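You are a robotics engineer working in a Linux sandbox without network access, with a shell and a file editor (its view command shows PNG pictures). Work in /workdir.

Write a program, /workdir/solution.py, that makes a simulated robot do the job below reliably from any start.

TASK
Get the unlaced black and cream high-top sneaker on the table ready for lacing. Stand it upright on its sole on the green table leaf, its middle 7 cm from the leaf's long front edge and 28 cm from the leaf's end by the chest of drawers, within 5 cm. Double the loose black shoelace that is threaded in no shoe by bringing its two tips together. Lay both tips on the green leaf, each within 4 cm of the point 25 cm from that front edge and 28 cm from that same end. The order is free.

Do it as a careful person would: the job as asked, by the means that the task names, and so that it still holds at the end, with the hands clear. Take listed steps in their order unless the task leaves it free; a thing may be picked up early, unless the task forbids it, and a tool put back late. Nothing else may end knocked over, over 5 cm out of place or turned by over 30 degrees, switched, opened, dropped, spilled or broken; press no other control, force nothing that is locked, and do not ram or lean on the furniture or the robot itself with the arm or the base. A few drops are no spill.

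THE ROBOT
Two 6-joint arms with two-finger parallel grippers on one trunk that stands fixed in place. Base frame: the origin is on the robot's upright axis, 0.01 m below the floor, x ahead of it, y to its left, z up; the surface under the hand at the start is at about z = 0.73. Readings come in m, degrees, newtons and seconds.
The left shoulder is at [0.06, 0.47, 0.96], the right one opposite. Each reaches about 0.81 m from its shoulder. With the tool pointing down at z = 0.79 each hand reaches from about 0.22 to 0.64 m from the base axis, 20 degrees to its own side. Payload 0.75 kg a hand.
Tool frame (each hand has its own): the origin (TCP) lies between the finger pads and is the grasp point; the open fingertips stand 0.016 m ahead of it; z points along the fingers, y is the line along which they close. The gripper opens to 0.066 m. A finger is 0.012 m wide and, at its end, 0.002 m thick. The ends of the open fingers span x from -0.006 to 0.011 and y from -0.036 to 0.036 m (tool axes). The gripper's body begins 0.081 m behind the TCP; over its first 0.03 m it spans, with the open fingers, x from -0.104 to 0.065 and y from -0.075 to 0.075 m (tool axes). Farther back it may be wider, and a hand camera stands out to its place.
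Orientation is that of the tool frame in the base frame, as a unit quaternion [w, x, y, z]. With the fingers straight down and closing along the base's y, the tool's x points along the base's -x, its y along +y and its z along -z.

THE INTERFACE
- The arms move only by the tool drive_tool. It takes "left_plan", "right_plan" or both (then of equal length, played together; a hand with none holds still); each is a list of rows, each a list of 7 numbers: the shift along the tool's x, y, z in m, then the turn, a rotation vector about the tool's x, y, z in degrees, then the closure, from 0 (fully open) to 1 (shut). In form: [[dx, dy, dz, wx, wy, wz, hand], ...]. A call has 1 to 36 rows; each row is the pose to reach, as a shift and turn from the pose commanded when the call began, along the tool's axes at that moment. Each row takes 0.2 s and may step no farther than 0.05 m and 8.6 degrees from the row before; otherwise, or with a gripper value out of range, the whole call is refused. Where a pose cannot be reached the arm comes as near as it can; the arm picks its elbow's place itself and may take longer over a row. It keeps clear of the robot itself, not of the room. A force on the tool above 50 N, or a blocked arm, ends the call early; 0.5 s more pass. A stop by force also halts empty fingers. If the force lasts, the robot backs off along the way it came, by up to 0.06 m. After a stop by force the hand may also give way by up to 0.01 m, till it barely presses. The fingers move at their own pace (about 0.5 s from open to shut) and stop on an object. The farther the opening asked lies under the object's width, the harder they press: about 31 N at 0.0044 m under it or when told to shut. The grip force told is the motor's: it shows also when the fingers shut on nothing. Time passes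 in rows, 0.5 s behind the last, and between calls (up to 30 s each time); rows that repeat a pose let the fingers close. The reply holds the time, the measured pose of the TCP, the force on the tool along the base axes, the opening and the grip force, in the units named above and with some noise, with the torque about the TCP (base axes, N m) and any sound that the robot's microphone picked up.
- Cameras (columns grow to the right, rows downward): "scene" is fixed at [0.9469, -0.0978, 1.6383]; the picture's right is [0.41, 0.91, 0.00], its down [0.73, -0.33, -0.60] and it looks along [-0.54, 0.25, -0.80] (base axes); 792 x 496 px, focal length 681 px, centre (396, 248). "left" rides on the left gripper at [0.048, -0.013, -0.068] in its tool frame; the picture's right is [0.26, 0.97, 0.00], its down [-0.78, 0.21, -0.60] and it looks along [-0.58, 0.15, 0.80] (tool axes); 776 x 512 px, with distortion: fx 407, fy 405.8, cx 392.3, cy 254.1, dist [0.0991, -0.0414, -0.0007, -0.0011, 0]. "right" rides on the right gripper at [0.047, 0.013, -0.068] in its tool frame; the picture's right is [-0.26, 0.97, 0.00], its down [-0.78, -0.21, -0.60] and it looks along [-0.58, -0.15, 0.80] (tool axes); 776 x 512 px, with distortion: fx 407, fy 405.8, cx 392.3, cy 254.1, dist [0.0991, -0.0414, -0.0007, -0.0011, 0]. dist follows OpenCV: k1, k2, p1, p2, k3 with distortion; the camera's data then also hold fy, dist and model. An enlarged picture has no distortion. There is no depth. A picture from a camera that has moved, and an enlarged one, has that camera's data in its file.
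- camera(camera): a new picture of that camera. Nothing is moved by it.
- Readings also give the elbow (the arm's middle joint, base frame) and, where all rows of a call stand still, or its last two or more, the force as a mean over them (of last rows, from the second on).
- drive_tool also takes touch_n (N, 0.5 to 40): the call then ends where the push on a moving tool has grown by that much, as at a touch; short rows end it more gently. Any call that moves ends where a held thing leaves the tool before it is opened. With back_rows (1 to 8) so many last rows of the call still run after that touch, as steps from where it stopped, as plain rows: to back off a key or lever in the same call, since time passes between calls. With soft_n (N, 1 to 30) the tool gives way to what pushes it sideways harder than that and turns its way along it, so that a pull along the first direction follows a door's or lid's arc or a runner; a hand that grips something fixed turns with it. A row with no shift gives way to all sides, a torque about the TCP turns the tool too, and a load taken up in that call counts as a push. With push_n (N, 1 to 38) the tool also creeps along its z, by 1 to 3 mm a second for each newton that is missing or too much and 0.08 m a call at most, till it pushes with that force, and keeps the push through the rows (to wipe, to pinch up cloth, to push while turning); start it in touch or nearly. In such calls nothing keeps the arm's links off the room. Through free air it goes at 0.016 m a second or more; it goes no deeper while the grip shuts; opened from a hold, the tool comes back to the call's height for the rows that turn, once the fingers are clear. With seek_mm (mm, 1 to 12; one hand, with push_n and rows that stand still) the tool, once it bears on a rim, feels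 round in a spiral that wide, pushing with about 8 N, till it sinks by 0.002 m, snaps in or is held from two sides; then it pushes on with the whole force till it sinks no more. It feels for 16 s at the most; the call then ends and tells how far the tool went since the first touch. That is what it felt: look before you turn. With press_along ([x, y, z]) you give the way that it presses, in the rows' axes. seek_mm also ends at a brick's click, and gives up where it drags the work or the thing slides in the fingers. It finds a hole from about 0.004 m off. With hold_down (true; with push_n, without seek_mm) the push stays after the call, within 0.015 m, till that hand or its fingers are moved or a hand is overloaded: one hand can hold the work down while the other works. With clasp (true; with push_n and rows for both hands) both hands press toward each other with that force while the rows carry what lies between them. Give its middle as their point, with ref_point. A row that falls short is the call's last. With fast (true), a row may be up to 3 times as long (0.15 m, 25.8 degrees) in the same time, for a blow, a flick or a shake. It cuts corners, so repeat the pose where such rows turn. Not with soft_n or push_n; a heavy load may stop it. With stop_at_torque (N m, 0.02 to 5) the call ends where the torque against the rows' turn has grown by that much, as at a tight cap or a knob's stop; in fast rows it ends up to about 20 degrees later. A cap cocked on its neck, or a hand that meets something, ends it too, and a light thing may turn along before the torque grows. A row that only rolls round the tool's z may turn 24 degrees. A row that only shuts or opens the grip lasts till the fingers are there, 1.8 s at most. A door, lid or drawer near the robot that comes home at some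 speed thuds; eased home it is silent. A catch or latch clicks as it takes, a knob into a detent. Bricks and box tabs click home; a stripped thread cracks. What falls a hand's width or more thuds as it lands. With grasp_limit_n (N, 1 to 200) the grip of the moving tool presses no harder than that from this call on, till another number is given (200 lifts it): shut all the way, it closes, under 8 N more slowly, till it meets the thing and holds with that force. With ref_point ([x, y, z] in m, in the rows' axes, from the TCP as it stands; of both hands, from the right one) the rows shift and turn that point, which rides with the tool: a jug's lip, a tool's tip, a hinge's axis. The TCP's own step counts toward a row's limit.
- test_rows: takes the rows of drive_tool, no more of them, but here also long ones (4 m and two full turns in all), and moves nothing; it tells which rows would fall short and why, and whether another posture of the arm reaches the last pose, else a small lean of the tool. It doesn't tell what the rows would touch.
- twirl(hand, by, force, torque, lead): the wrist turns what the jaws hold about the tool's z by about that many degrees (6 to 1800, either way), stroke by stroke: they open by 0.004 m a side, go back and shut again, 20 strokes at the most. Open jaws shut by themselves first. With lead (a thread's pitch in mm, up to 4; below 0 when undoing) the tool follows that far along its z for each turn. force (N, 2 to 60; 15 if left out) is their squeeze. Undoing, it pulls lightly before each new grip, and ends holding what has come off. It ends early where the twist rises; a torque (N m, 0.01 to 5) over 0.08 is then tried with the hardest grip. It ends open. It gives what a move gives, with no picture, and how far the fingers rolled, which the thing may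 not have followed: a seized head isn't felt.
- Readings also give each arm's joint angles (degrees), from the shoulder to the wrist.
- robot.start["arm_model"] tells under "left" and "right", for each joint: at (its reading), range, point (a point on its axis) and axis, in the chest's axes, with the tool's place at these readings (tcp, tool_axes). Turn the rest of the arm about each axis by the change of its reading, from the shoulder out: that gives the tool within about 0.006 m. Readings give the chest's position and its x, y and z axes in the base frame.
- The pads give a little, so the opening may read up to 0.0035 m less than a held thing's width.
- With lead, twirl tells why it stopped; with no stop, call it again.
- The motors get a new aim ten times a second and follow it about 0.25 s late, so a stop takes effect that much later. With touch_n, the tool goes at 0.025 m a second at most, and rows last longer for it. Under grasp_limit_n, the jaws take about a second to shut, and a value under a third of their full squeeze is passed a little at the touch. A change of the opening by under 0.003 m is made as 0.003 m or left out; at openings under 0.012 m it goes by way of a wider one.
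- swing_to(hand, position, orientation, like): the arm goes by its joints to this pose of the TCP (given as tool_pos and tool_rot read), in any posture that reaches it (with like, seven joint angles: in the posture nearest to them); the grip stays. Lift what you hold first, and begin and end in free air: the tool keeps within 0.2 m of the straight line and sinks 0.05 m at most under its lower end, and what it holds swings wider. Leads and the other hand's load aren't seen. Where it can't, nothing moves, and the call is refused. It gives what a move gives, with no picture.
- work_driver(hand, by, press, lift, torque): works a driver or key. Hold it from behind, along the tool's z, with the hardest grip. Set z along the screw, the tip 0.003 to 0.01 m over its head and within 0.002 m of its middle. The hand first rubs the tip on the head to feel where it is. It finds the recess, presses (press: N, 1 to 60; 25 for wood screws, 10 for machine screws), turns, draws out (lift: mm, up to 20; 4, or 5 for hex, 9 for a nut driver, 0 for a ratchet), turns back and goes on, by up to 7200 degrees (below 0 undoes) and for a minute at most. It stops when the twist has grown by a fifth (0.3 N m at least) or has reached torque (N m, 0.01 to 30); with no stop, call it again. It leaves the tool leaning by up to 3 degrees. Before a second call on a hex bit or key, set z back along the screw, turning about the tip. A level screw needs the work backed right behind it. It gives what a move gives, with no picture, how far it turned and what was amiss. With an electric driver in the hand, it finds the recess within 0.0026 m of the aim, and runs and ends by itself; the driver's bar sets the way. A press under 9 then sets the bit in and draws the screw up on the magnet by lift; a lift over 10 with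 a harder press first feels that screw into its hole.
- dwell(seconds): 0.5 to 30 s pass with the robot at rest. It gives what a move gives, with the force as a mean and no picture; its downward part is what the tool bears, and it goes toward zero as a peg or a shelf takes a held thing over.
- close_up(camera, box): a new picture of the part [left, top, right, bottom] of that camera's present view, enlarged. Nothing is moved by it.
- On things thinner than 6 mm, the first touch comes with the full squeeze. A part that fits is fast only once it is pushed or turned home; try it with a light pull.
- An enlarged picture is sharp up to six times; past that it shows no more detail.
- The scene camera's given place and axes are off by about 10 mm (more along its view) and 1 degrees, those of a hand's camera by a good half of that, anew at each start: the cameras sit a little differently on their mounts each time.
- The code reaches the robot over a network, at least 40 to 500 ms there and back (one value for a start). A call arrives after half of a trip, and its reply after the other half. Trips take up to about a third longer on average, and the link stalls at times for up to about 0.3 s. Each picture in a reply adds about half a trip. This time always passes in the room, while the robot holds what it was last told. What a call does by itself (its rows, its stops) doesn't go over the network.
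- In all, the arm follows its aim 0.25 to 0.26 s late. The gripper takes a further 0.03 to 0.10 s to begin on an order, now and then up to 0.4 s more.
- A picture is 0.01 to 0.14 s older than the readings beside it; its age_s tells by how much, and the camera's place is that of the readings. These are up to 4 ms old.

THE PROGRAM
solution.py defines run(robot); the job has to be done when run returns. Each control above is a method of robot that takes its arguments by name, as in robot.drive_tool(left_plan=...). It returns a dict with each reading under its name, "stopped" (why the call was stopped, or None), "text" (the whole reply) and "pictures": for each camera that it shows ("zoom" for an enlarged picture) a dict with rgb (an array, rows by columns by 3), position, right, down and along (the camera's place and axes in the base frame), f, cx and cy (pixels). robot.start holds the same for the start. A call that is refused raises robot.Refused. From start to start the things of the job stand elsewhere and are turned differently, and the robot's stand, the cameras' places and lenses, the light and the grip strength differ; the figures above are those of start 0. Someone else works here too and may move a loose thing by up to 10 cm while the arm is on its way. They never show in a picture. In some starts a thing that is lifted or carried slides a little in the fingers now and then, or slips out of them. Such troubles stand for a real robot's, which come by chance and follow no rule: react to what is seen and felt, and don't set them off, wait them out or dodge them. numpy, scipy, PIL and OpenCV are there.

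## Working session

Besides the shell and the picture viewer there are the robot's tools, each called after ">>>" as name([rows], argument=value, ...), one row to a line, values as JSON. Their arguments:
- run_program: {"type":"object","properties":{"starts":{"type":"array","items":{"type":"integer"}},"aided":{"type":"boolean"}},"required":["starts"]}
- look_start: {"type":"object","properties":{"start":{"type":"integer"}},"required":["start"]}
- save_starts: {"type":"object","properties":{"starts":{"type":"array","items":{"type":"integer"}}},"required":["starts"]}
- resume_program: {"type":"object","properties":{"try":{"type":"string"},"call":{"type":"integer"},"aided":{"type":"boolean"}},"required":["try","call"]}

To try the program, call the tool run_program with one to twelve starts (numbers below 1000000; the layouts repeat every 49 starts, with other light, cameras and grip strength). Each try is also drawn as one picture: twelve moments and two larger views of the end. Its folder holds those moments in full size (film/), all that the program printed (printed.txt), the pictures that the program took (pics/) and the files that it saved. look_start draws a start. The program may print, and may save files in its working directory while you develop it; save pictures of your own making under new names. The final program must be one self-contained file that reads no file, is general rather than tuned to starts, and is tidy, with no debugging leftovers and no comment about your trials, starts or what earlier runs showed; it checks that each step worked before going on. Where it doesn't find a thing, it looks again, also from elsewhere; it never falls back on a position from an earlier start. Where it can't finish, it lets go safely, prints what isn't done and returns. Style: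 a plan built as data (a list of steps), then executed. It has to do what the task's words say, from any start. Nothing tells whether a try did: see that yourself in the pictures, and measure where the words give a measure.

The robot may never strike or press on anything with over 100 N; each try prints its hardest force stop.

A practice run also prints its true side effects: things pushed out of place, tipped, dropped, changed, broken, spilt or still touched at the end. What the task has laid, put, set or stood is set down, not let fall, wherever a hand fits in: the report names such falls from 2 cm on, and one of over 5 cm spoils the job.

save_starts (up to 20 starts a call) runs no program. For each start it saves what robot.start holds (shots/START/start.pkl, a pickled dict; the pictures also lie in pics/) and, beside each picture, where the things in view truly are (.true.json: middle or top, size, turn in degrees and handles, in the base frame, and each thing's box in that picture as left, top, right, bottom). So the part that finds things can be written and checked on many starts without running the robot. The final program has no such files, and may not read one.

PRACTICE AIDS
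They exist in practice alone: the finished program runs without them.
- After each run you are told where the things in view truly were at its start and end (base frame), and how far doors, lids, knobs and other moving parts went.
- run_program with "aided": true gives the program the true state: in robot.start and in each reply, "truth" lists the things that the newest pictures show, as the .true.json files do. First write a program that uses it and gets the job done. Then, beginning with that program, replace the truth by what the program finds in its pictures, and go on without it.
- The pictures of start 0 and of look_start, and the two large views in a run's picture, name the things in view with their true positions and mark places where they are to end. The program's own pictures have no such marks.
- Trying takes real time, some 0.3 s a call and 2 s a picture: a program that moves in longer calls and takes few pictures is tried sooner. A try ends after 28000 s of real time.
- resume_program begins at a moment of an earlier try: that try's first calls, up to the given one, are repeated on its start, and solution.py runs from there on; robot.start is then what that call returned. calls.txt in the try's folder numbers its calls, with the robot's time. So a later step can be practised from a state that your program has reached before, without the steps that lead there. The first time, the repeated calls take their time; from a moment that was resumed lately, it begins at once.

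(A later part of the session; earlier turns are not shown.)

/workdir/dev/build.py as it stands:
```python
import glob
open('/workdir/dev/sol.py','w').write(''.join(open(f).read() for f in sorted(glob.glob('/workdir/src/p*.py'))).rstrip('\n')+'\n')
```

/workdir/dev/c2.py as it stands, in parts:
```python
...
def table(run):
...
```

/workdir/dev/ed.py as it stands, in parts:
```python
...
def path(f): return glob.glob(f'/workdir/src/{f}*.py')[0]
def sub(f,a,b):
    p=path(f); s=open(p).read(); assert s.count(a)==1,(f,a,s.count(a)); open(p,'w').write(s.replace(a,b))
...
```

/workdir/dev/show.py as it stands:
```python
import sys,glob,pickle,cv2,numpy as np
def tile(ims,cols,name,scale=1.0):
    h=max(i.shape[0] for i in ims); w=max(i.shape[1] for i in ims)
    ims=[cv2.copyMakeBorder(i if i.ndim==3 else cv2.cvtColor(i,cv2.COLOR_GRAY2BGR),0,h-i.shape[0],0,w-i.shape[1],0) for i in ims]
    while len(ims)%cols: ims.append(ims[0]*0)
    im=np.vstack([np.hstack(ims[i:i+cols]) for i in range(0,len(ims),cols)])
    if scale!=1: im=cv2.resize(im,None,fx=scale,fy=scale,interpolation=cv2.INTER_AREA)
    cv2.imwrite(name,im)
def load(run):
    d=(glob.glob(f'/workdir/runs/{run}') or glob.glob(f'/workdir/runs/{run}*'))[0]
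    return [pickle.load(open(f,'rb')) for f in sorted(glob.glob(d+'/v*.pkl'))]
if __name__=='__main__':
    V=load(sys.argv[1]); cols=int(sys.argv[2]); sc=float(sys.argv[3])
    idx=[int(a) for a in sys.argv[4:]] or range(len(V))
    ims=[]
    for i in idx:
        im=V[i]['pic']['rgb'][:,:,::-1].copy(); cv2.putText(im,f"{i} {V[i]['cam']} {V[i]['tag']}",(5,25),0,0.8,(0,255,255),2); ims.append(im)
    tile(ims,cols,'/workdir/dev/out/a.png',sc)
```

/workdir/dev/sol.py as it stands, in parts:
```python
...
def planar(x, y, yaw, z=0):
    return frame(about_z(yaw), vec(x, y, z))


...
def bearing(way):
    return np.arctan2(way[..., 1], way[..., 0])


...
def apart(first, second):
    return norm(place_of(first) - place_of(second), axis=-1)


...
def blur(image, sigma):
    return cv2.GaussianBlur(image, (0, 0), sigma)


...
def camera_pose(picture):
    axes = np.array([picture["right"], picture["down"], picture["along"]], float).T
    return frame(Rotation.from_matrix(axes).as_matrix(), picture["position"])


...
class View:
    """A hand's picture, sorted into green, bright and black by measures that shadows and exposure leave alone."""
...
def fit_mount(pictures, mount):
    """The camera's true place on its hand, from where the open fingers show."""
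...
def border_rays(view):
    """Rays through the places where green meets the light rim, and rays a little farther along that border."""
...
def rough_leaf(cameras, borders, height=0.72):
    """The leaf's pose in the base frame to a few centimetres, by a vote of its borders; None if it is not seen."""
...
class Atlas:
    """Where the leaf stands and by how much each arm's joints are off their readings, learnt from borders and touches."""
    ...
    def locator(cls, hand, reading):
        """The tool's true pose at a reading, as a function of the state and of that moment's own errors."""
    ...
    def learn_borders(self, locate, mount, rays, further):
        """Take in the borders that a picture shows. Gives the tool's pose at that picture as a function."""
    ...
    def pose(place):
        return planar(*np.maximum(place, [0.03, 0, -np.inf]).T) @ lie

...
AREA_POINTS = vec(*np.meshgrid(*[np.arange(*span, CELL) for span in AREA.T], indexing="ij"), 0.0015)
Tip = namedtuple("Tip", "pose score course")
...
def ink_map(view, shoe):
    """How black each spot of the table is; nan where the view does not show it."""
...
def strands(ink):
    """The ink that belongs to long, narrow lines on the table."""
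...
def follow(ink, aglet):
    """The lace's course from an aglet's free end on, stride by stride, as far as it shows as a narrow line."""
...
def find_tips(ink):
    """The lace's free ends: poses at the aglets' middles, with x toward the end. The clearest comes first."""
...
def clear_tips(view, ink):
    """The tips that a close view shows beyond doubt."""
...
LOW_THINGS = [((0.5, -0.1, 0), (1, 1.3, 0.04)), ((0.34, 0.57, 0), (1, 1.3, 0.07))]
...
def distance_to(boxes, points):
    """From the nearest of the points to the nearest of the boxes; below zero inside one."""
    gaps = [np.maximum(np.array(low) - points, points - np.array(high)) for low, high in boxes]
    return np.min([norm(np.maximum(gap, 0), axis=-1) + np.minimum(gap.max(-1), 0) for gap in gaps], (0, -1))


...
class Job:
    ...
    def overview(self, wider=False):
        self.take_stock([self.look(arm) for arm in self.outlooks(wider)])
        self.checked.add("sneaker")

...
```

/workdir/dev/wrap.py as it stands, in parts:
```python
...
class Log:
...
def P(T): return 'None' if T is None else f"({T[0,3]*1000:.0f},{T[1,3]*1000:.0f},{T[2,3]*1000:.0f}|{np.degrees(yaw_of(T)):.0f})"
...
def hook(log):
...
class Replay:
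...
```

View /workdir/runs/048_start394433/film.png

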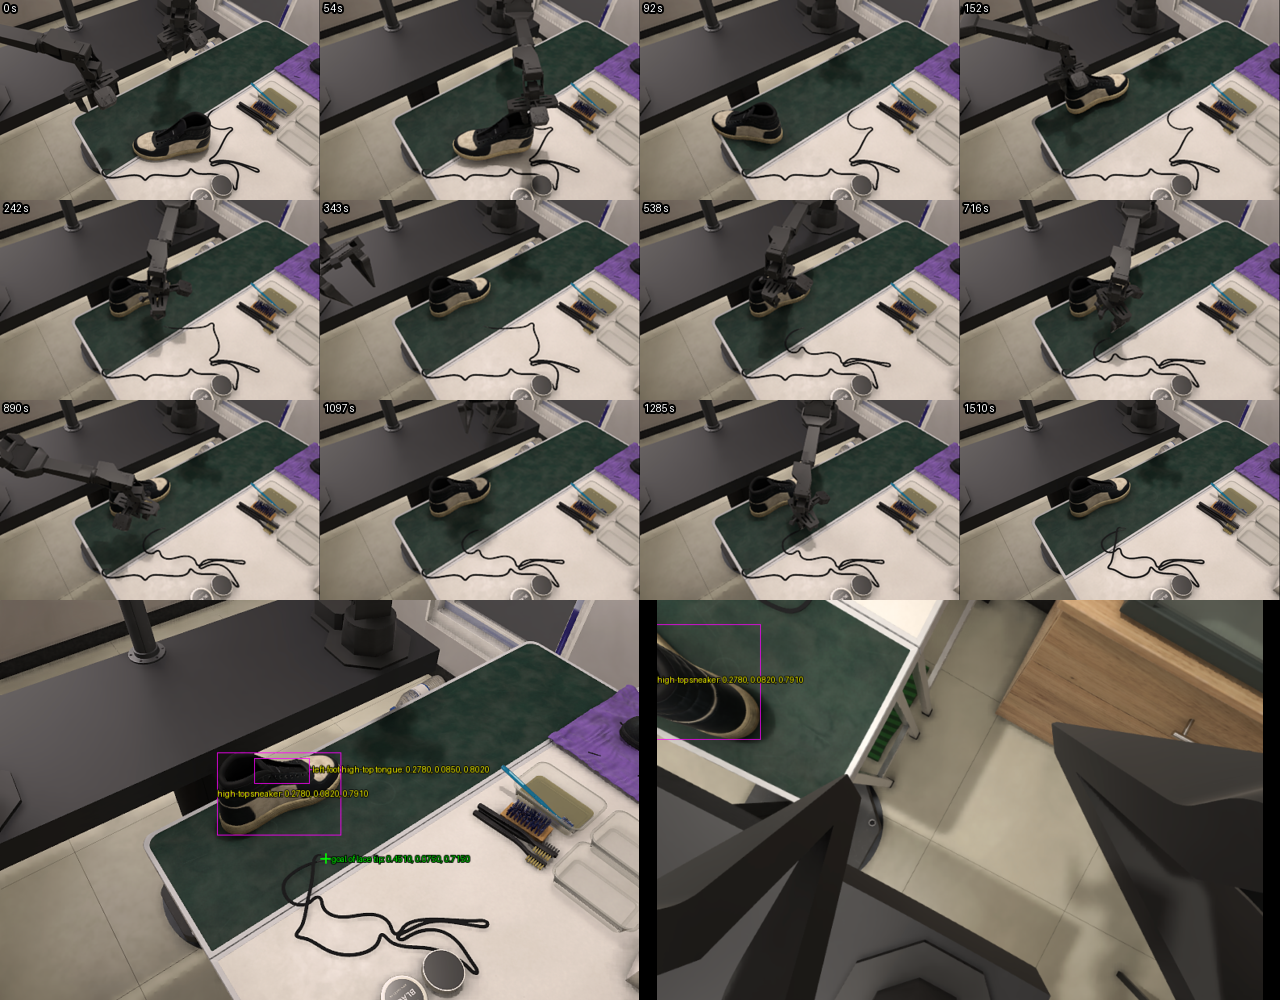

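```bash
cd /workdir; cmp dev/sol.py solution.py && echo same; cat runs/048_start394433/printed.txt; ls runs/048_start394433/pics | wc -l; sed -n 1,5p runs/048_start394433/calls.txt | cut -c1-250; grep -n -i camera runs/048_start394433/calls.txt | cut -c1-100 | head -120; cat dev/wrap.py | head -150; cat dev/v1.py
```

```text
same
lay one lace tip at its place: the left hand was stopped: stopped in row 1 (left hand): the force on the tool passed its limit at 50 N (the readings are from after the stop); the commanded pose is now the measured one
Done.
286
1 2.0 s drive_tool
2 3.6 s drive_tool
3 8.2 s drive_tool
4 9.8 s drive_tool
5 14.3 s drive_tool
7:7 16.0 s camera
9:9 18.5 s camera
12:12 25.6 s camera
14:14 27.9 s camera
17:17 40.9 s camera
19:19 43.4 s camera
50:50 85.3 s camera
52:52 87.9 s camera
55:55 95.3 s camera
57:57 97.7 s camera
61:61 113.1 s camera
63:63 115.5 s camera
100:100 171.3 s camera
102:102 173.8 s camera
105:105 181.2 s camera
107:107 183.6 s camera
111:111 199.8 s camera
144:144 241.8 s camera
146:146 246.7 s camera
148:148 249.4 s camera
151:151 256.8 s camera
153:153 259.2 s camera
155:155 266.3 s camera
157:157 269.0 s camera
160:160 276.2 s camera
162:162 278.7 s camera
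164:164 286.1 s camera
166:166 288.8 s camera
171:171 304.2 s camera
175:175 315.3 s camera
179:179 326.5 s camera
181:181 329.0 s camera
186:186 344.4 s camera
190:190 355.5 s camera
195:195 378.6 s camera
232:232 427.1 s camera
234:234 429.8 s camera
237:237 437.1 s camera
239:239 439.6 s camera
243:243 457.0 s camera
279:279 499.9 s camera
283:283 510.9 s camera
285:285 513.6 s camera
288:288 520.9 s camera
290:290 523.4 s camera
293:293 535.3 s camera
295:295 538.4 s camera
297:297 543.3 s camera
299:299 546.0 s camera
302:302 553.6 s camera
304:304 556.1 s camera
306:306 563.7 s camera
308:308 566.4 s camera
310:310 570.3 s camera
314:314 582.8 s camera
319:319 599.9 s camera
321:321 602.4 s camera
323:323 606.4 s camera
327:327 618.9 s camera
333:333 649.5 s camera
367:367 693.4 s camera
369:369 696.1 s camera
372:372 703.5 s camera
374:374 706.0 s camera
376:376 716.0 s camera
408:408 753.5 s camera
410:410 758.5 s camera
412:412 761.4 s camera
415:415 768.9 s camera
417:417 771.5 s camera
419:419 779.2 s camera
421:421 782.0 s camera
424:424 789.4 s camera
426:426 792.0 s camera
428:428 799.3 s camera
430:430 802.0 s camera
435:435 817.6 s camera
439:439 828.8 s camera
443:443 840.3 s camera
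445:445 842.9 s camera
450:450 858.5 s camera
454:454 869.9 s camera
456:456 885.8 s camera
496:496 935.2 s camera
498:498 938.0 s camera
501:501 945.5 s camera
503:503 948.1 s camera
505:505 959.2 s camera
524:524 985.9 s camera
526:526 988.8 s camera
529:529 996.2 s camera
531:531 998.9 s camera
535:535 1016.6 s camera
568:568 1057.8 s camera
570:570 1063.2 s camera
572:572 1066.1 s camera
575:575 1073.8 s camera
577:577 1076.5 s camera
579:579 1084.4 s camera
581:581 1087.3 s camera
584:584 1094.8 s camera
586:586 1097.5 s camera
588:588 1105.0 s camera
590:590 1107.8 s camera
592:592 1111.9 s camera
596:596 1124.6 s camera
601:601 1141.9 s camera
603:603 1144.6 s camera
605:605 1148.7 s camera
609:609 1161.7 s camera
613:613 1184.8 s camera
647:647 1227.9 s camera
649:649 1231.0 s camera
652:652 1238.5 s camera
654:654 1241.2 s camera
656:656 1252.6 s camera
690:690 1293.9 s camera
692:692 1299.1 s camera
694:694 1302.1 s camera
697:697 1309.6 s camera
import sys,pickle,time,functools,traceback
sys.path.insert(0,'/workdir/dev')
import numpy as np, cv2
import sol
from sol import *
np.set_printoptions(precision=3,suppress=True,linewidth=220)
def pack(r):
    r=dict(r); r.pop('text',None)
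    if r.get('pictures'): r['pictures']={k:{**p,'rgb':cv2.imencode('.png',p['rgb'])[1]} for k,p in r['pictures'].items()}
    return r
def unpack(r):
    r=dict(r)
    if r.get('pictures'): r['pictures']={k:{**p,'rgb':cv2.imdecode(p['rgb'],1)} for k,p in r['pictures'].items()}
    return r
class Log:
    def __init__(s,robot,out=None):
        s.r=robot; s.start=robot.start; s.Refused=robot.Refused; s.log=[('start',{},pack(robot.start))]; s.things={}; s.tips=[]; s.last={}; s.out=out or open('diag.txt','w'); s.see(robot.start); s.npic=0; s.views=[]; s.job=None; s.close=0; s.keep=False
    def see(s,r):
        s.last.update(r)
        if r.get('pictures'):
            s.fresh=r.get('truth') or []
            for t in s.fresh: s.things[t['name']]=t
    def __getattr__(s,name):
        def call(**kw):
            r=getattr(s.r,name)(**kw); s.log.append((name,kw,pack(r))); s.see(r); s.npic+=name=='camera'; return r
        return call
    def say(s,*a): print(f"[{len(s.log)-1} {s.last['time_s']:.0f}s p{s.npic}]",*a,file=s.out,flush=True)
    def leaf(s):
        L=s.things['table front leaf']; a=np.radians(L['yaw']); u=-np.array([np.cos(a),np.sin(a)])
        if u[1]<0: u=-u
        v=np.array([u[1],-u[0]]); o=np.array(L['top'][:2])-u*L['size'][0]/2-v*L['size'][1]/2
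        return planar(o[0],o[1],np.arctan2(v[1],v[0]),L['top'][2])
    def true(s,name):
        if 'table front leaf' not in s.things: return []
        return [(inv(s.leaf())@planar(*t['centre'][:2],rad(t['yaw']),t['centre'][2]),t['tilt']) for t in s.fresh if t['name']==name]
def P(T): return 'None' if T is None else f"({T[0,3]*1000:.0f},{T[1,3]*1000:.0f},{T[2,3]*1000:.0f}|{np.degrees(yaw_of(T)):.0f})"
def after(owner,name,f):
    g=getattr(owner,name); g=getattr(g,'orig',g)
    def w(*a,**k):
        try: r=g(*a,**k)
        except Setback as e: R.say(name,'SETBACK',str(e)[:70]); raise
        f(r,*a,**k); return r
    w.orig=g; setattr(owner,name,w)
def tilt(T): return round(np.degrees(np.arccos(min(1,-T[2,2]))))
def hook(log):
    global R; R=log
    tr=lambda n:' '.join(P(T)+f't{t}' for T,t in R.true(n))
    def looked(v,job,arm): R.job=job; v.rgb=R.last['pictures'][arm.hand]['rgb']; v.n=R.npic; v.hand=arm.hand; v.true_shoe=R.true('high-top sneaker'); v.true_tips=R.true('lace tip'); v.shoe=job.shoe; R.views.append(v) if R.keep else None
    after(Job,'look',looked)
    def stock(r,job,views):
        R.job=job
        R.say('stock shoe',P(job.shoe),'true',tr('high-top sneaker'),'leads',' '.join(P(t.pose)+f'{t.score:.1f}' for t in job.leads),'true',tr('lace tip'))
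    after(Job,'take_stock',stock)
    after(sol,'find_shoe',lambda r,*a,**k:R.say('  find_shoe',P(r[0]),f'fit {r[1]:.2f} seen {r[2]:.4f}','true',tr('high-top sneaker')))
    after(sol,'clear_tips',lambda r,*a,**k:R.say('  tips',' '.join(P(t.pose)+f'{t.score:.2f}/{len(t.course)}' for t in r[:5]),'true',tr('lace tip')) if getattr(R,'close',0) else None)
    g=getattr(Job.close_tips,'orig',Job.close_tips)
    def ct(*a,**k):
        R.close=1; r=g(*a,**k); R.close=0; return r
    ct.orig=g; Job.close_tips=ct
    for n in ('plan_shoe','plan_tip'): after(sol,n,lambda r,*a,n=n,**k:R.say(n,r.hand,f'{r.cost:.1f}',P(r.path[0]),tilt(r.path[0]),'->',P(r.path[-1]),tilt(r.path[-1])))
    after(sol,'goal_for',lambda r,*a:setattr(R,'goal',r.pose))
    after(Job,'sort_tips',lambda r,job,*a,**k:R.say('sorted goal',P(getattr(R,'goal',None)),'laid',*[P(t.pose) for t in job.laid],'leads',*[P(t.pose) for t in job.leads]))
    F=lambda arm:np.array(R.last[arm.hand+'_force']).round()
    after(Job,'touch_down',lambda r,job,arm,tool,*a,**k:R.say('touch',P(job.tool(arm)),'aim',P(tool),F(arm)))
    after(Job,'carry',lambda r,job,arm,*a,**k:R.say('carried',P(job.tool(arm)),arm.opening))
    after(Arm,'grip',lambda r,arm,o,*a,**k:R.say('grip',arm.hand,o,'->',arm.opening,P(R.job.tool(arm)) if R.job else '',F(arm)) if o==0 else None)
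    def peek(tag,arm):
        if arm.opening>0.006 and R.things: R.r.camera and R.see(R.r.camera(camera='scene')); R.say('   peek',tag,tr('high-top sneaker'),f'o{arm.opening*1000:.1f}')
    def gripped(r,arm,o,*a,**k):
        if o==0: R.say('grip',arm.hand,arm.opening,P(R.job.tool(arm)),F(arm)); peek('pinch',arm)
    after(Arm,'grip',gripped)
    after(Job,'carry',lambda r,job,arm,*a,**k:(R.say('carried',P(job.tool(arm)),arm.opening),peek('carried',arm)))
    after(Arm,'flex',lambda r,arm,h,w:(R.say('flex',f'{1000*(arm.reading[2,3]-h):.0f}',F(arm),np.degrees(joints(arm.hand,arm.reading)[2]).round()),peek('flex',arm)))
    def driven(r,arm,readings,pace=None,rest=0):
        print(f"{len(R.log)-1} {arm.hand[0]} err",((place_of(arm.reading)-place_of(readings[-1]))*1000).round(),'F',round(norm(F(arm))),'z',round(1000*R.job.tool(arm)[2,3]) if R.job else '','elb',round(np.degrees(joints(arm.hand,arm.reading)[2])),f'o{arm.opening*1000:.1f}',sys._getframe(2).f_code.co_name,file=R.moves,flush=True)
    R.moves=open('moves.txt','w'); after(Arm,'drive',driven)
    sol.print=lambda *a:(R.say('PRINT',str(a[0])[:110]),print(str(a[0])[:60]))
def run(robot,main=None):
    log=Log(robot); hook(log); t=time.time()
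    try:
        (main or sol.run)(log)
        if log.things:
            log.camera(camera='scene'); log.say('END shoe',*[P(T)+f't{t}' for T,t in log.true('high-top sneaker')],'tips',*[P(T) for T,t in log.true('lace tip')],f'real {time.time()-t:.0f} cpu {time.process_time():.0f}')
    finally: pickle.dump(log.log,open('log.pkl','wb'))
class Replay:
    class Refused(Exception): pass
    class End(Exception): pass
    def __init__(s,run):
        s.log=pickle.load(open(f'/workdir/runs/{run}/log.pkl','rb')); s.start=unpack(s.log[0][2]); s.i=0
    def __getattr__(s,name):
        def call(**kw):
            s.i+=1
            if s.i>=len(s.log) or s.log[s.i][0]!=name: raise Replay.End(f'{s.i} {name}')
            return unpack(s.log[s.i][2])
        return call
import sys,pickle,cv2,numpy as np
from wrap import unpack
from show import tile
run=sys.argv[1]; cols=int(sys.argv[2]); sc=float(sys.argv[3]); want=[int(a) for a in sys.argv[4:]]
log=pickle.load(open(f'/workdir/runs/{run}/log.pkl','rb')); n=0; ims=[]
for i,(name,kw,r) in enumerate(log):
    if name=='camera':
        n+=1
        if n in want or not want:
            im=unpack(r)['pictures'][kw['camera']]['rgb'][:,:,::-1].copy(); cv2.putText(im,f"p{n} c{i} {kw['camera']}",(5,25),0,0.8,(0,255,255),2); ims.append(im)
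tile(ims,cols,'/workdir/dev/out/a.png',sc)
```

```bash
cd /workdir; ls runs/048_start394433/pics | grep png | head -40 | tr '\n' ' '; f=$(ls runs/048_start394433/pics/*.json | sed -n 10p); cat $f; cat dev/show.py | head -30
```

```text
000_left.png 000_right.png 000_scene.png 009_right.png 011_right.png 015_left.png 018_left.png 022_left.png 025_left.png 063_left.png 065_left.png 069_right.png 072_right.png 078_right.png 080_right.png 124_right.png 126_right.png 130_left.png 132_left.png 137_left.png 174_left.png 176_left.png 178_left.png 182_right.png 184_right.png 186_right.png 188_right.png 192_left.png 194_left.png 196_left.png 199_left.png 205_left.png 209_left.png 214_right.png 216_right.png 222_right.png 226_right.png 232_left.png 271_left.png 273_left.png {"position": [0.3534, 0.1299, 1.2513], "right": [-0.7519, -0.6572, -0.0531], "down": [-0.6573, 0.7534, -0.0181], "along": [0.052, 0.0213, -0.9984], "f": 407.0, "cx": 392.3, "cy": 254.1, "fy": 405.8, "dist": [0.0991, -0.0414, -0.0007, -0.0011, 0], "model": "radial", "age_s": 0.037}import sys,glob,pickle,cv2,numpy as np
def tile(ims,cols,name,scale=1.0):
    h=max(i.shape[0] for i in ims); w=max(i.shape[1] for i in ims)
    ims=[cv2.copyMakeBorder(i if i.ndim==3 else cv2.cvtColor(i,cv2.COLOR_GRAY2BGR),0,h-i.shape[0],0,w-i.shape[1],0) for i in ims]
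    while len(ims)%cols: ims.append(ims[0]*0)
    im=np.vstack([np.hstack(ims[i:i+cols]) for i in range(0,len(ims),cols)])
    if scale!=1: im=cv2.resize(im,None,fx=scale,fy=scale,interpolation=cv2.INTER_AREA)
    cv2.imwrite(name,im)
def load(run):
    d=(glob.glob(f'/workdir/runs/{run}') or glob.glob(f'/workdir/runs/{run}*'))[0]
    return [pickle.load(open(f,'rb')) for f in sorted(glob.glob(d+'/v*.pkl'))]
if __name__=='__main__':
    V=load(sys.argv[1]); cols=int(sys.argv[2]); sc=float(sys.argv[3])
    idx=[int(a) for a in sys.argv[4:]] or range(len(V))
    ims=[]
    for i in idx:
        im=V[i]['pic']['rgb'][:,:,::-1].copy(); cv2.putText(im,f"{i} {V[i]['cam']} {V[i]['tag']}",(5,25),0,0.8,(0,255,255),2); ims.append(im)
    tile(ims,cols,'/workdir/dev/out/a.png',sc)
```

```bash
cd /workdir/dev; cat > v3.py <<'E'
import sys,glob,cv2
from show import tile
run=sys.argv[1]; cols=int(sys.argv[2]); sc=float(sys.argv[3]); want=[int(a) for a in sys.argv[4:]]
calls=[l.split() for l in open(f'/workdir/runs/{run}/calls.txt') if 'camera' in l]
pics=sorted(glob.glob(f'/workdir/runs/{run}/pics/*.png'),key=lambda p:int(p.split('/')[-1].split('_')[0]))[3:]
ims=[]
for c,p in zip(calls,pics):
    if int(c[0]) in want:
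        im=cv2.imread(p); cv2.putText(im,f"c{c[0]} {c[1]}s {p.split('/')[-1]}",(5,25),0,0.8,(0,255,255),2); ims.append(im)
tile(ims,cols,'/workdir/dev/out/a.png',sc)
E
python3 v3.py 048_start394433 3 0.8 144 171 195 243 279 408
```

```text
(no output)
```

View /workdir/dev/out/a.png

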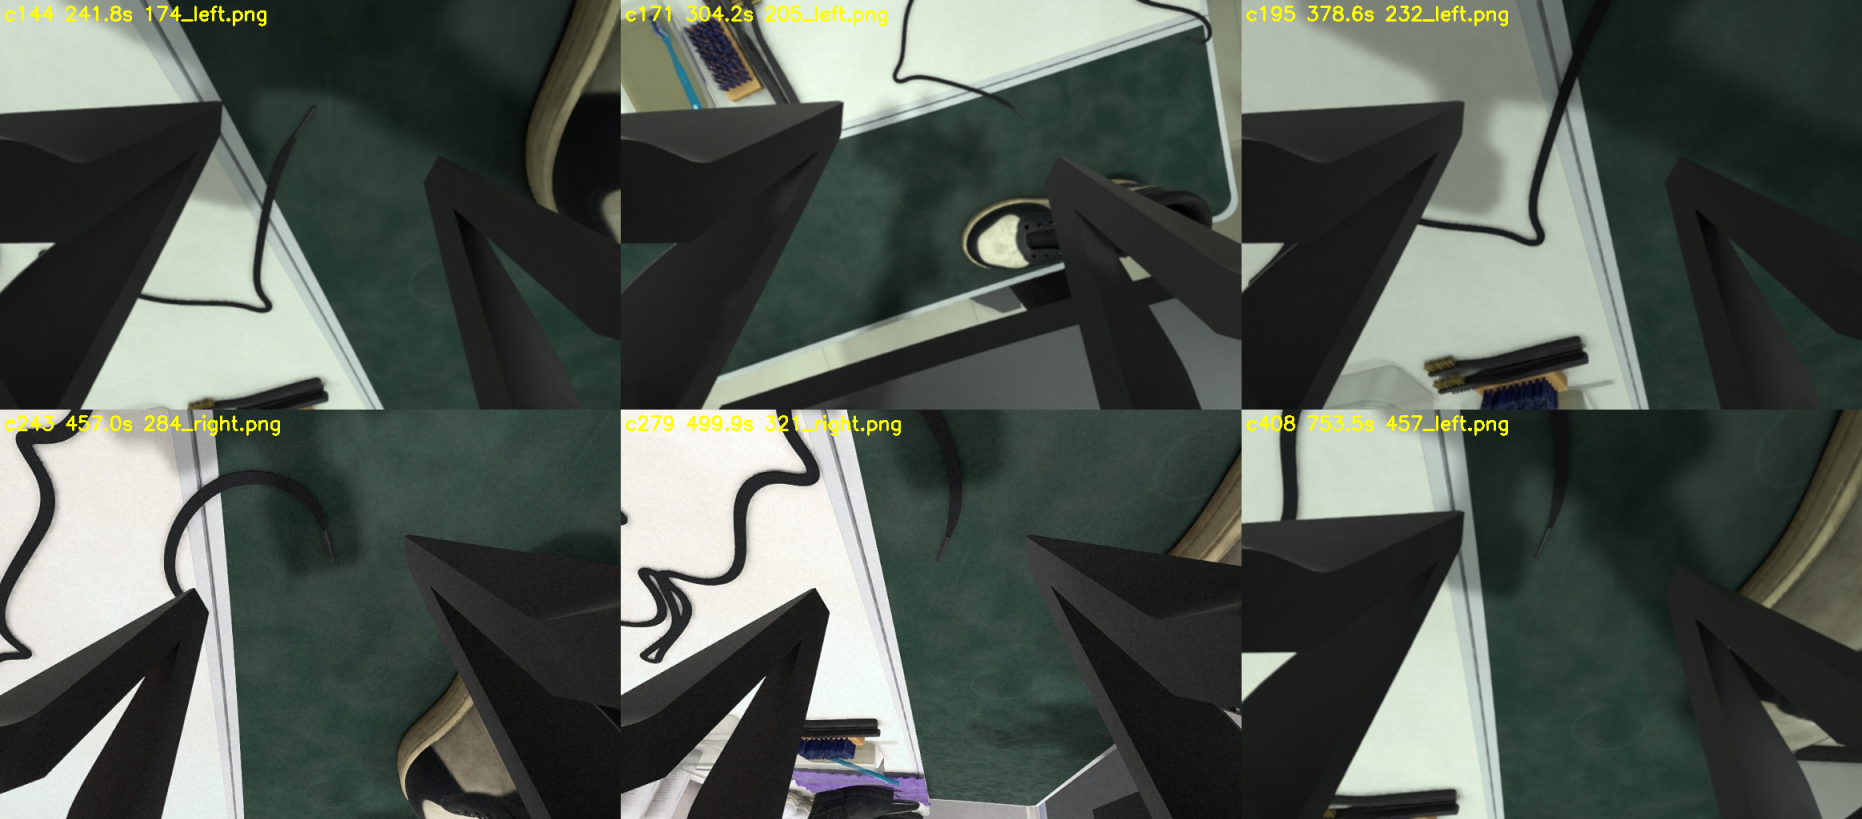

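```bash
cd /workdir/dev; python3 v3.py 048_start394433 3 0.8 151 153 155 157 179 181 186 190 148
```

```text
(no output)
```

View /workdir/dev/out/a.png

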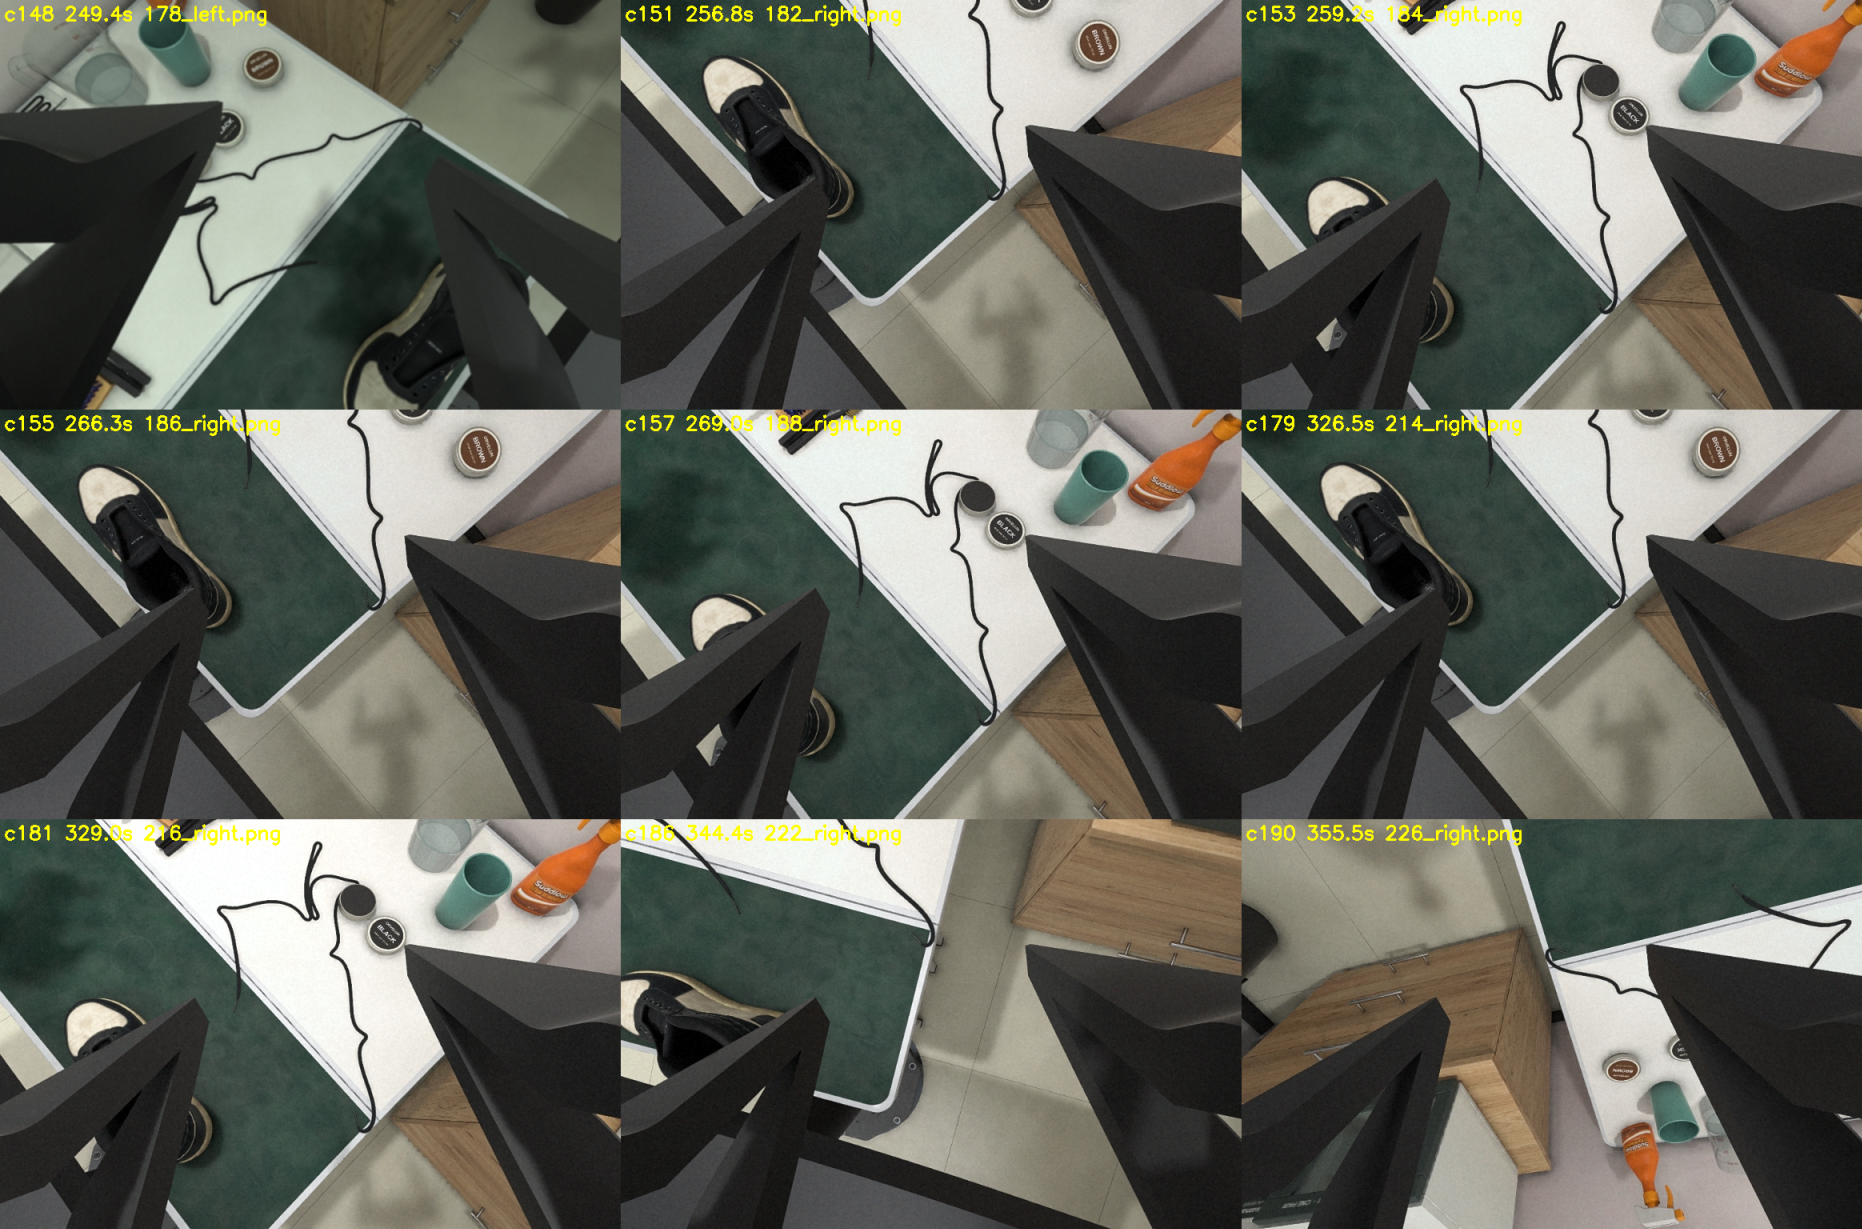

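>>> save_starts(starts=[394433])

```text
shots/394433: start.pkl, pics/000_scene.true.json, pics/000_right.true.json, pics/000_left.true.json
```

```bash
cd /workdir/dev; cat > z1.py <<'E'
import sys,glob,json,pickle,cv2,numpy as np
from sol import *
from wrap import P
from show import tile
run='048_start394433'
class R: start=pickle.load(open('/workdir/shots/394433/start.pkl','rb'))
job=Job(R)
calls=[l.split() for l in open(f'/workdir/runs/{run}/calls.txt') if 'camera' in l]
pics=sorted(glob.glob(f'/workdir/runs/{run}/pics/*.png'),key=lambda p:int(p.split('/')[-1].split('_')[0]))[3:]
def load(p):
    d=json.load(open(p[:-3]+'json')); d['rgb']=cv2.imread(p)[:,:,::-1].copy(); arm=job.arms[p.split('_')[-1][:-4]]
    return arm,d,camera_pose(d)@inv(arm.given_mount)
shots=[load(p) for p in pics[:4]]
for arm in job.arms.values(): arm.mount=fit_mount([arm.first_picture]+[p for w,p,_ in shots if w is arm],arm.given_mount)
views=[View(p,a.mount) for a,p,_ in shots]; borders=[border_rays(v) for v in views]
job.atlas=Atlas(rough_leaf([r@a.mount for a,_,r in shots],borders))
out=[]
for c,p in list(zip(calls,pics))[:34]:
    a,d,r=load(p); v=View(d,a.mount); v.pose=job.atlas.learn_borders(Atlas.locator(a.hand,r),a.mount,*border_rays(v))()@a.mount; v.c=int(c[0]); v.rgb=d['rgb']; out.append(v)
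pickle.dump(out,open('out/z1.pkl','wb'))
ims=[]
for v in out:
    if v.pose[2,3]<0.3: continue
    ink=ink_map(v,None); st=strands(ink)
    tips=find_tips(ink)
    print(v.c,[P(t.pose)+f'{t.score:.2f}/{len(t.course)}' for t in tips if t.pose[1,3]<0.08])
    sl=(slice(220,330),slice(0,110))
    im=np.hstack([np.nan_to_num(ink[sl],nan=0.25),np.nan_to_num(st[sl],nan=0.25)]); im=cv2.resize((255*(1-im.clip(0,1))).astype(np.uint8),None,fx=2,fy=2,interpolation=cv2.INTER_NEAREST); cv2.putText(im,str(v.c),(5,20),0,0.6,0,1); ims.append(im)
tile(ims[:20],4,'out/a.png')
E
OMP_NUM_THREADS=1 python3 z1.py
```

```text
7 []
9 []
12 []
14 []
17 []
50 []
52 []
55 ['(131,2,0|4)0.21/5']
57 ['(134,2,0|4)0.17/5']
61 []
100 []
102 []
105 []
107 []
146 []
148 []
151 []
153 []
155 []
157 []
160 []
162 []
164 []
166 []
171 []
175 []
179 []
181 []
186 []
190 []
```

View /workdir/dev/out/a.png

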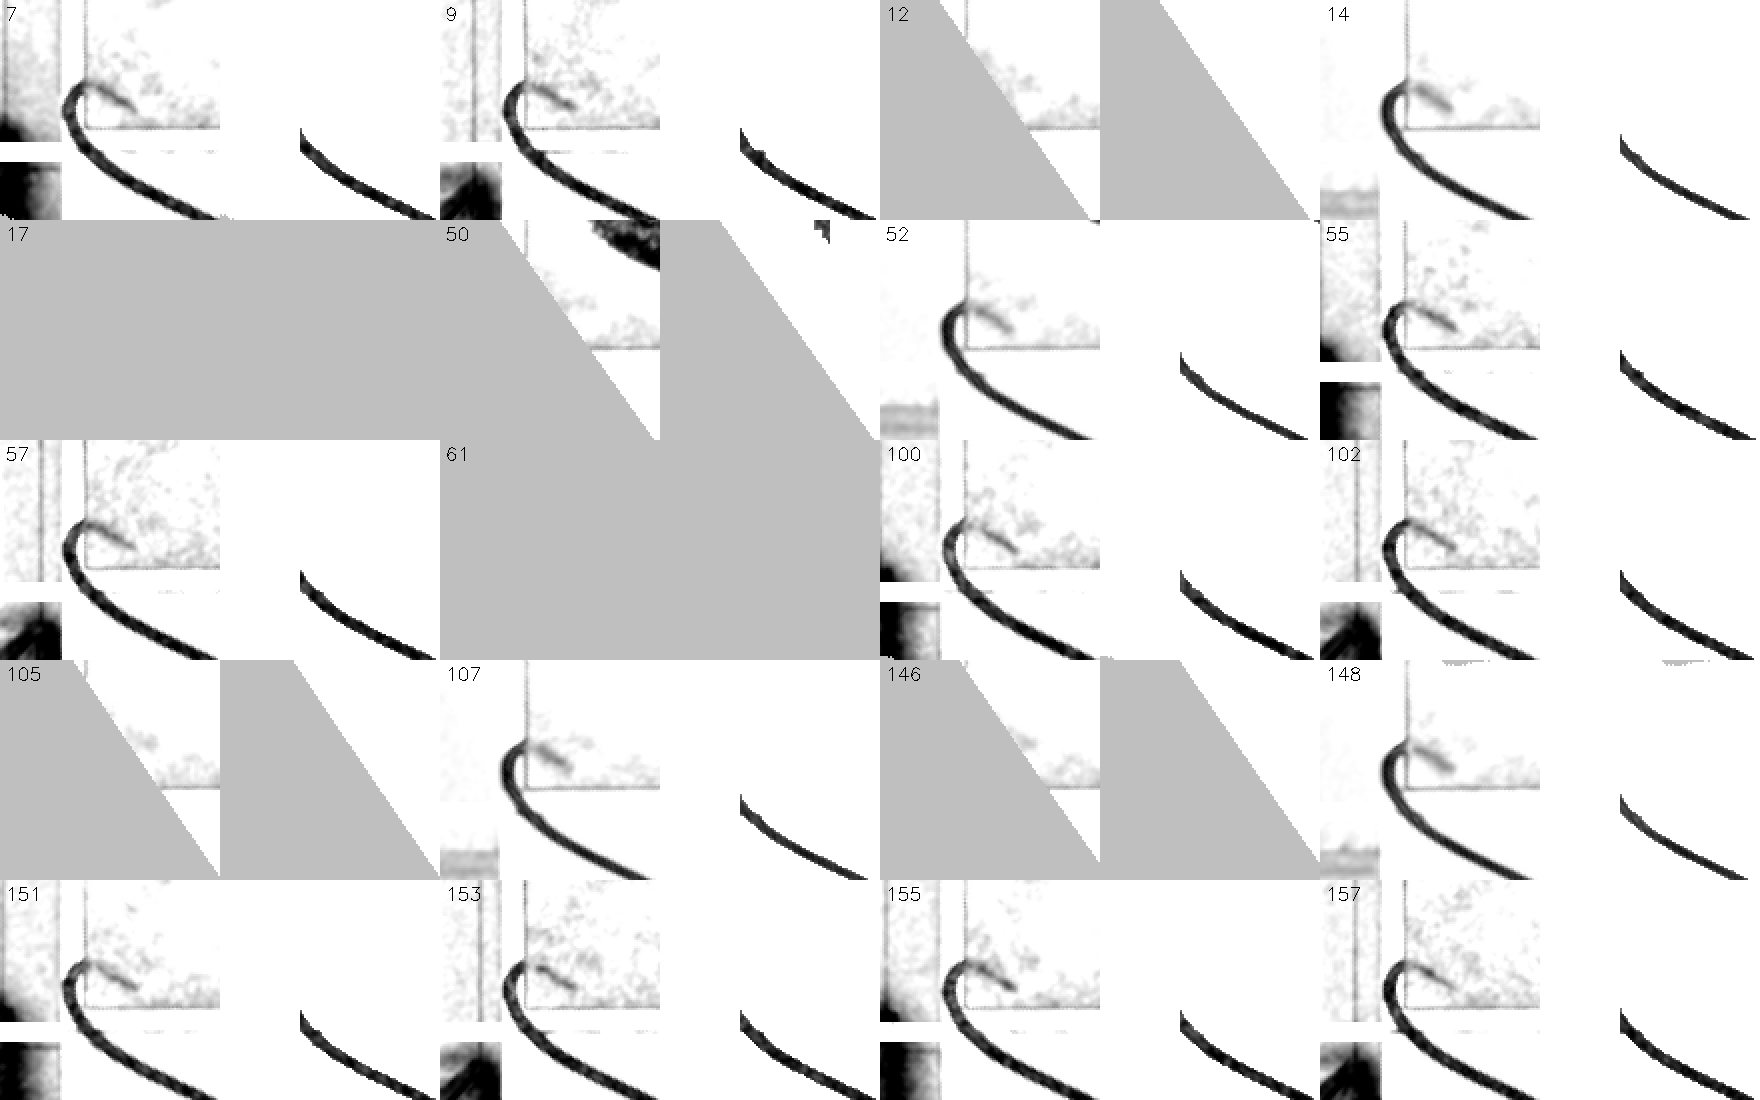

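```bash
cd /workdir/dev; cp -r ../src src_v8; cp sol.py sol_v8.py; cat ed.py; cat > /tmp/e.py <<'E'
from ed import sub
sub('p3','''    """The ink that belongs to long, narrow lines on the table."""
    dark = ((ink > 0.5) & (AREA_POINTS[..., 1] > 0)).astype(np.uint8)''','''    """The ink that belongs to long, narrow lines on the table, its rim included."""
    dark = ((ink > 0.5) & (AREA_POINTS[..., 1] > -0.0065)).astype(np.uint8)''')
sub('p3','''def along_bar(''','''def strand_ends(lace):
    """Rough tips wherever the lace round a spot lies all to one side, so that a strand ends or goes out of sight there."""
    mass = blur(lace, 15)
    on_strand = (lace > 0.5) & (mass > 0.05)
    spots = AREA_POINTS[on_strand]
    outward = spots - blur(lace[..., None] * AREA_POINTS, 15)[on_strand] / mass[on_strand, None]
    scores = norm(outward, axis=1) * (distance_to(LOW_THINGS, spots[:, None]) > 0.01)
    while len(scores) and scores.max() > 0.01:
        best = scores.argmax()
        pose = planar(*spots[best, :2], bearing(outward[best]))
        scores[norm(spots - spots[best], axis=1) < 0.06] = 0
        yield Tip(pose, 0.0, follow(lace, pose))


def along_bar(''')
sub('p6','''                self.overview(wider)
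            while self.leads:''','''                self.overview(wider)
            if wider:
                self.leads += islice(strand_ends(self.lace), 5)
            while self.leads:''')
sub('p0','from itertools import cycle, product','from itertools import cycle, islice, product')
E
PYTHONPATH=. python3 /tmp/e.py; python3 build.py; OMP_NUM_THREADS=1 python3 z1.py | head -20
```

```text
import glob
def path(f): return glob.glob(f'/workdir/src/{f}*.py')[0]
def sub(f,a,b):
    p=path(f); s=open(p).read(); assert s.count(a)==1,(f,a,s.count(a)); open(p,'w').write(s.replace(a,b))
def between(f,a,b,new):
    p=path(f); s=open(p).read(); assert s.count(a)==1,(f,a,s.count(a)); i=s.index(a); j=s.index(b,i+len(a)); open(p,'w').write(s[:i]+new+s[j:])
7 ['(277,17,0|61)0.33/50']
9 ['(278,17,0|58)0.32/50']
12 []
14 ['(277,16,0|57)0.26/50']
17 []
50 []
52 ['(278,16,0|57)0.26/50']
55 ['(278,18,0|61)0.35/50', '(131,2,0|4)0.21/5']
57 ['(277,17,0|60)0.32/50', '(134,2,0|4)0.17/5']
61 []
100 ['(276,-2,0|151)0.21/50']
102 ['(277,17,0|60)0.31/50']
105 []
107 ['(278,16,0|57)0.25/50']
146 []
148 ['(278,16,0|60)0.27/50']
151 ['(278,18,0|66)0.30/50']
153 ['(278,18,0|57)0.34/50']
155 ['(278,19,0|57)0.28/50']
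157 ['(277,17,0|57)0.30/50']
```

```bash
cd /workdir/dev; cat > z2.py <<'E'
import sys,glob,os,io
import numpy as np
import wrap as W, sol, sol_v8 as old
from sol import *
from wrap import P
new_strands,new_ends=sol.strands,sol.strand_ends
class Quick(Exception): pass
def one(run):
    log=W.Log(W.Replay(run),out=io.StringIO()); log.keep=True
    sol.strands=old.strands; sol.strand_ends=lambda l:iter(())
    W.hook(log); sol.print=lambda *a:None
    stocks=[]; g=Job.take_stock
    def ts(job,views):
        g(job,views); stocks.append((views,job.shoe))
    ts.orig=g.orig; Job.take_stock=ts
    try: sol.run(log)
    except W.Replay.End as e: print(run,'diverged',e)
    sol.strands=new_strands
    class J: pass
    for views,shoe in stocks:
        if not hasattr(views[0],'true_tips'): continue
        true=[]
        for v in views:
            for T,_ in v.true_tips:
                if all(apart(T,o)>0.003 for o in true): true.append(T)
        res=[]
        for m in (old,sol):
            inks=[m.ink_map(v,shoe) for v in views]
            found=sorted((t for ink in inks for t in m.find_tips(ink)),key=lambda t:-t.score); leads=[]
            while found:
                near=[t for t in found if apart(t.pose,found[0].pose)<0.04]; found=[t for t in found if apart(t.pose,near[0].pose)>=0.04]
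                leads.append(near[0]._replace(score=sum(t.score*min(len(t.course)/12,1) for t in near)))
            leads=[t for t in leads if t.score>0.2]
            res.append((sum(any(apart(T,t.pose)<0.04 for t in leads) for T in true),[P(t.pose)+f'{t.score:.1f}' for t in leads if all(apart(T,t.pose)>0.04 for T in true)]))
        lace=(np.sum([sol.strands(i)>0.5 for i in inks],0)>0).astype(np.float32)
        ends=list(new_ends(lace))
        print(run,views[0].n,'true',len(true),'old',res[0],'new',res[1],'ends',''.join('T' if any(apart(T,e.pose)<0.05 for T in true) else '.' for e in ends),'hit5',sum(any(apart(T,e.pose)<0.05 for e in ends[:5]) for T in true),flush=True)
    n=d=0
    for v in log.views:
        if v.pose[2,3]<0.3:
            ink=ink_map(v,v.shoe); a,b=[[P(t.pose) for t in m.clear_tips(v,ink)] for m in (old,sol)]; n+=1
            if a!=b: print(run,'CLOSE',v.n,a,b,[P(T) for T,_ in v.true_tips],flush=True)
runs=sorted(os.path.basename(d) for b in sys.argv[2:] for d in glob.glob(f'/workdir/runs/{b}_*'))
for r in runs[int(sys.argv[1])::2]: one(r)
E
export OMP_NUM_THREADS=1; (timeout 3000 python3 z2.py 0 047 > out/z2a.txt 2>&1 &) ; timeout 3000 python3 z2.py 1 047 > out/z2b.txt 2>&1; sleep 20; cat out/z2a.txt out/z2b.txt | cut -c10-220
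```

```text
147033 diverged 28 camera
225404 diverged 28 camera
235238 diverged 28 camera
245002 diverged 26 camera
254823 diverged 31 camera
264639 diverged 28 camera
220503 diverged 27 camera
230333 diverged 27 camera
240145 diverged 29 camera
249909 diverged 29 camera
259737 diverged 28 camera
269546 diverged 28 camera
```

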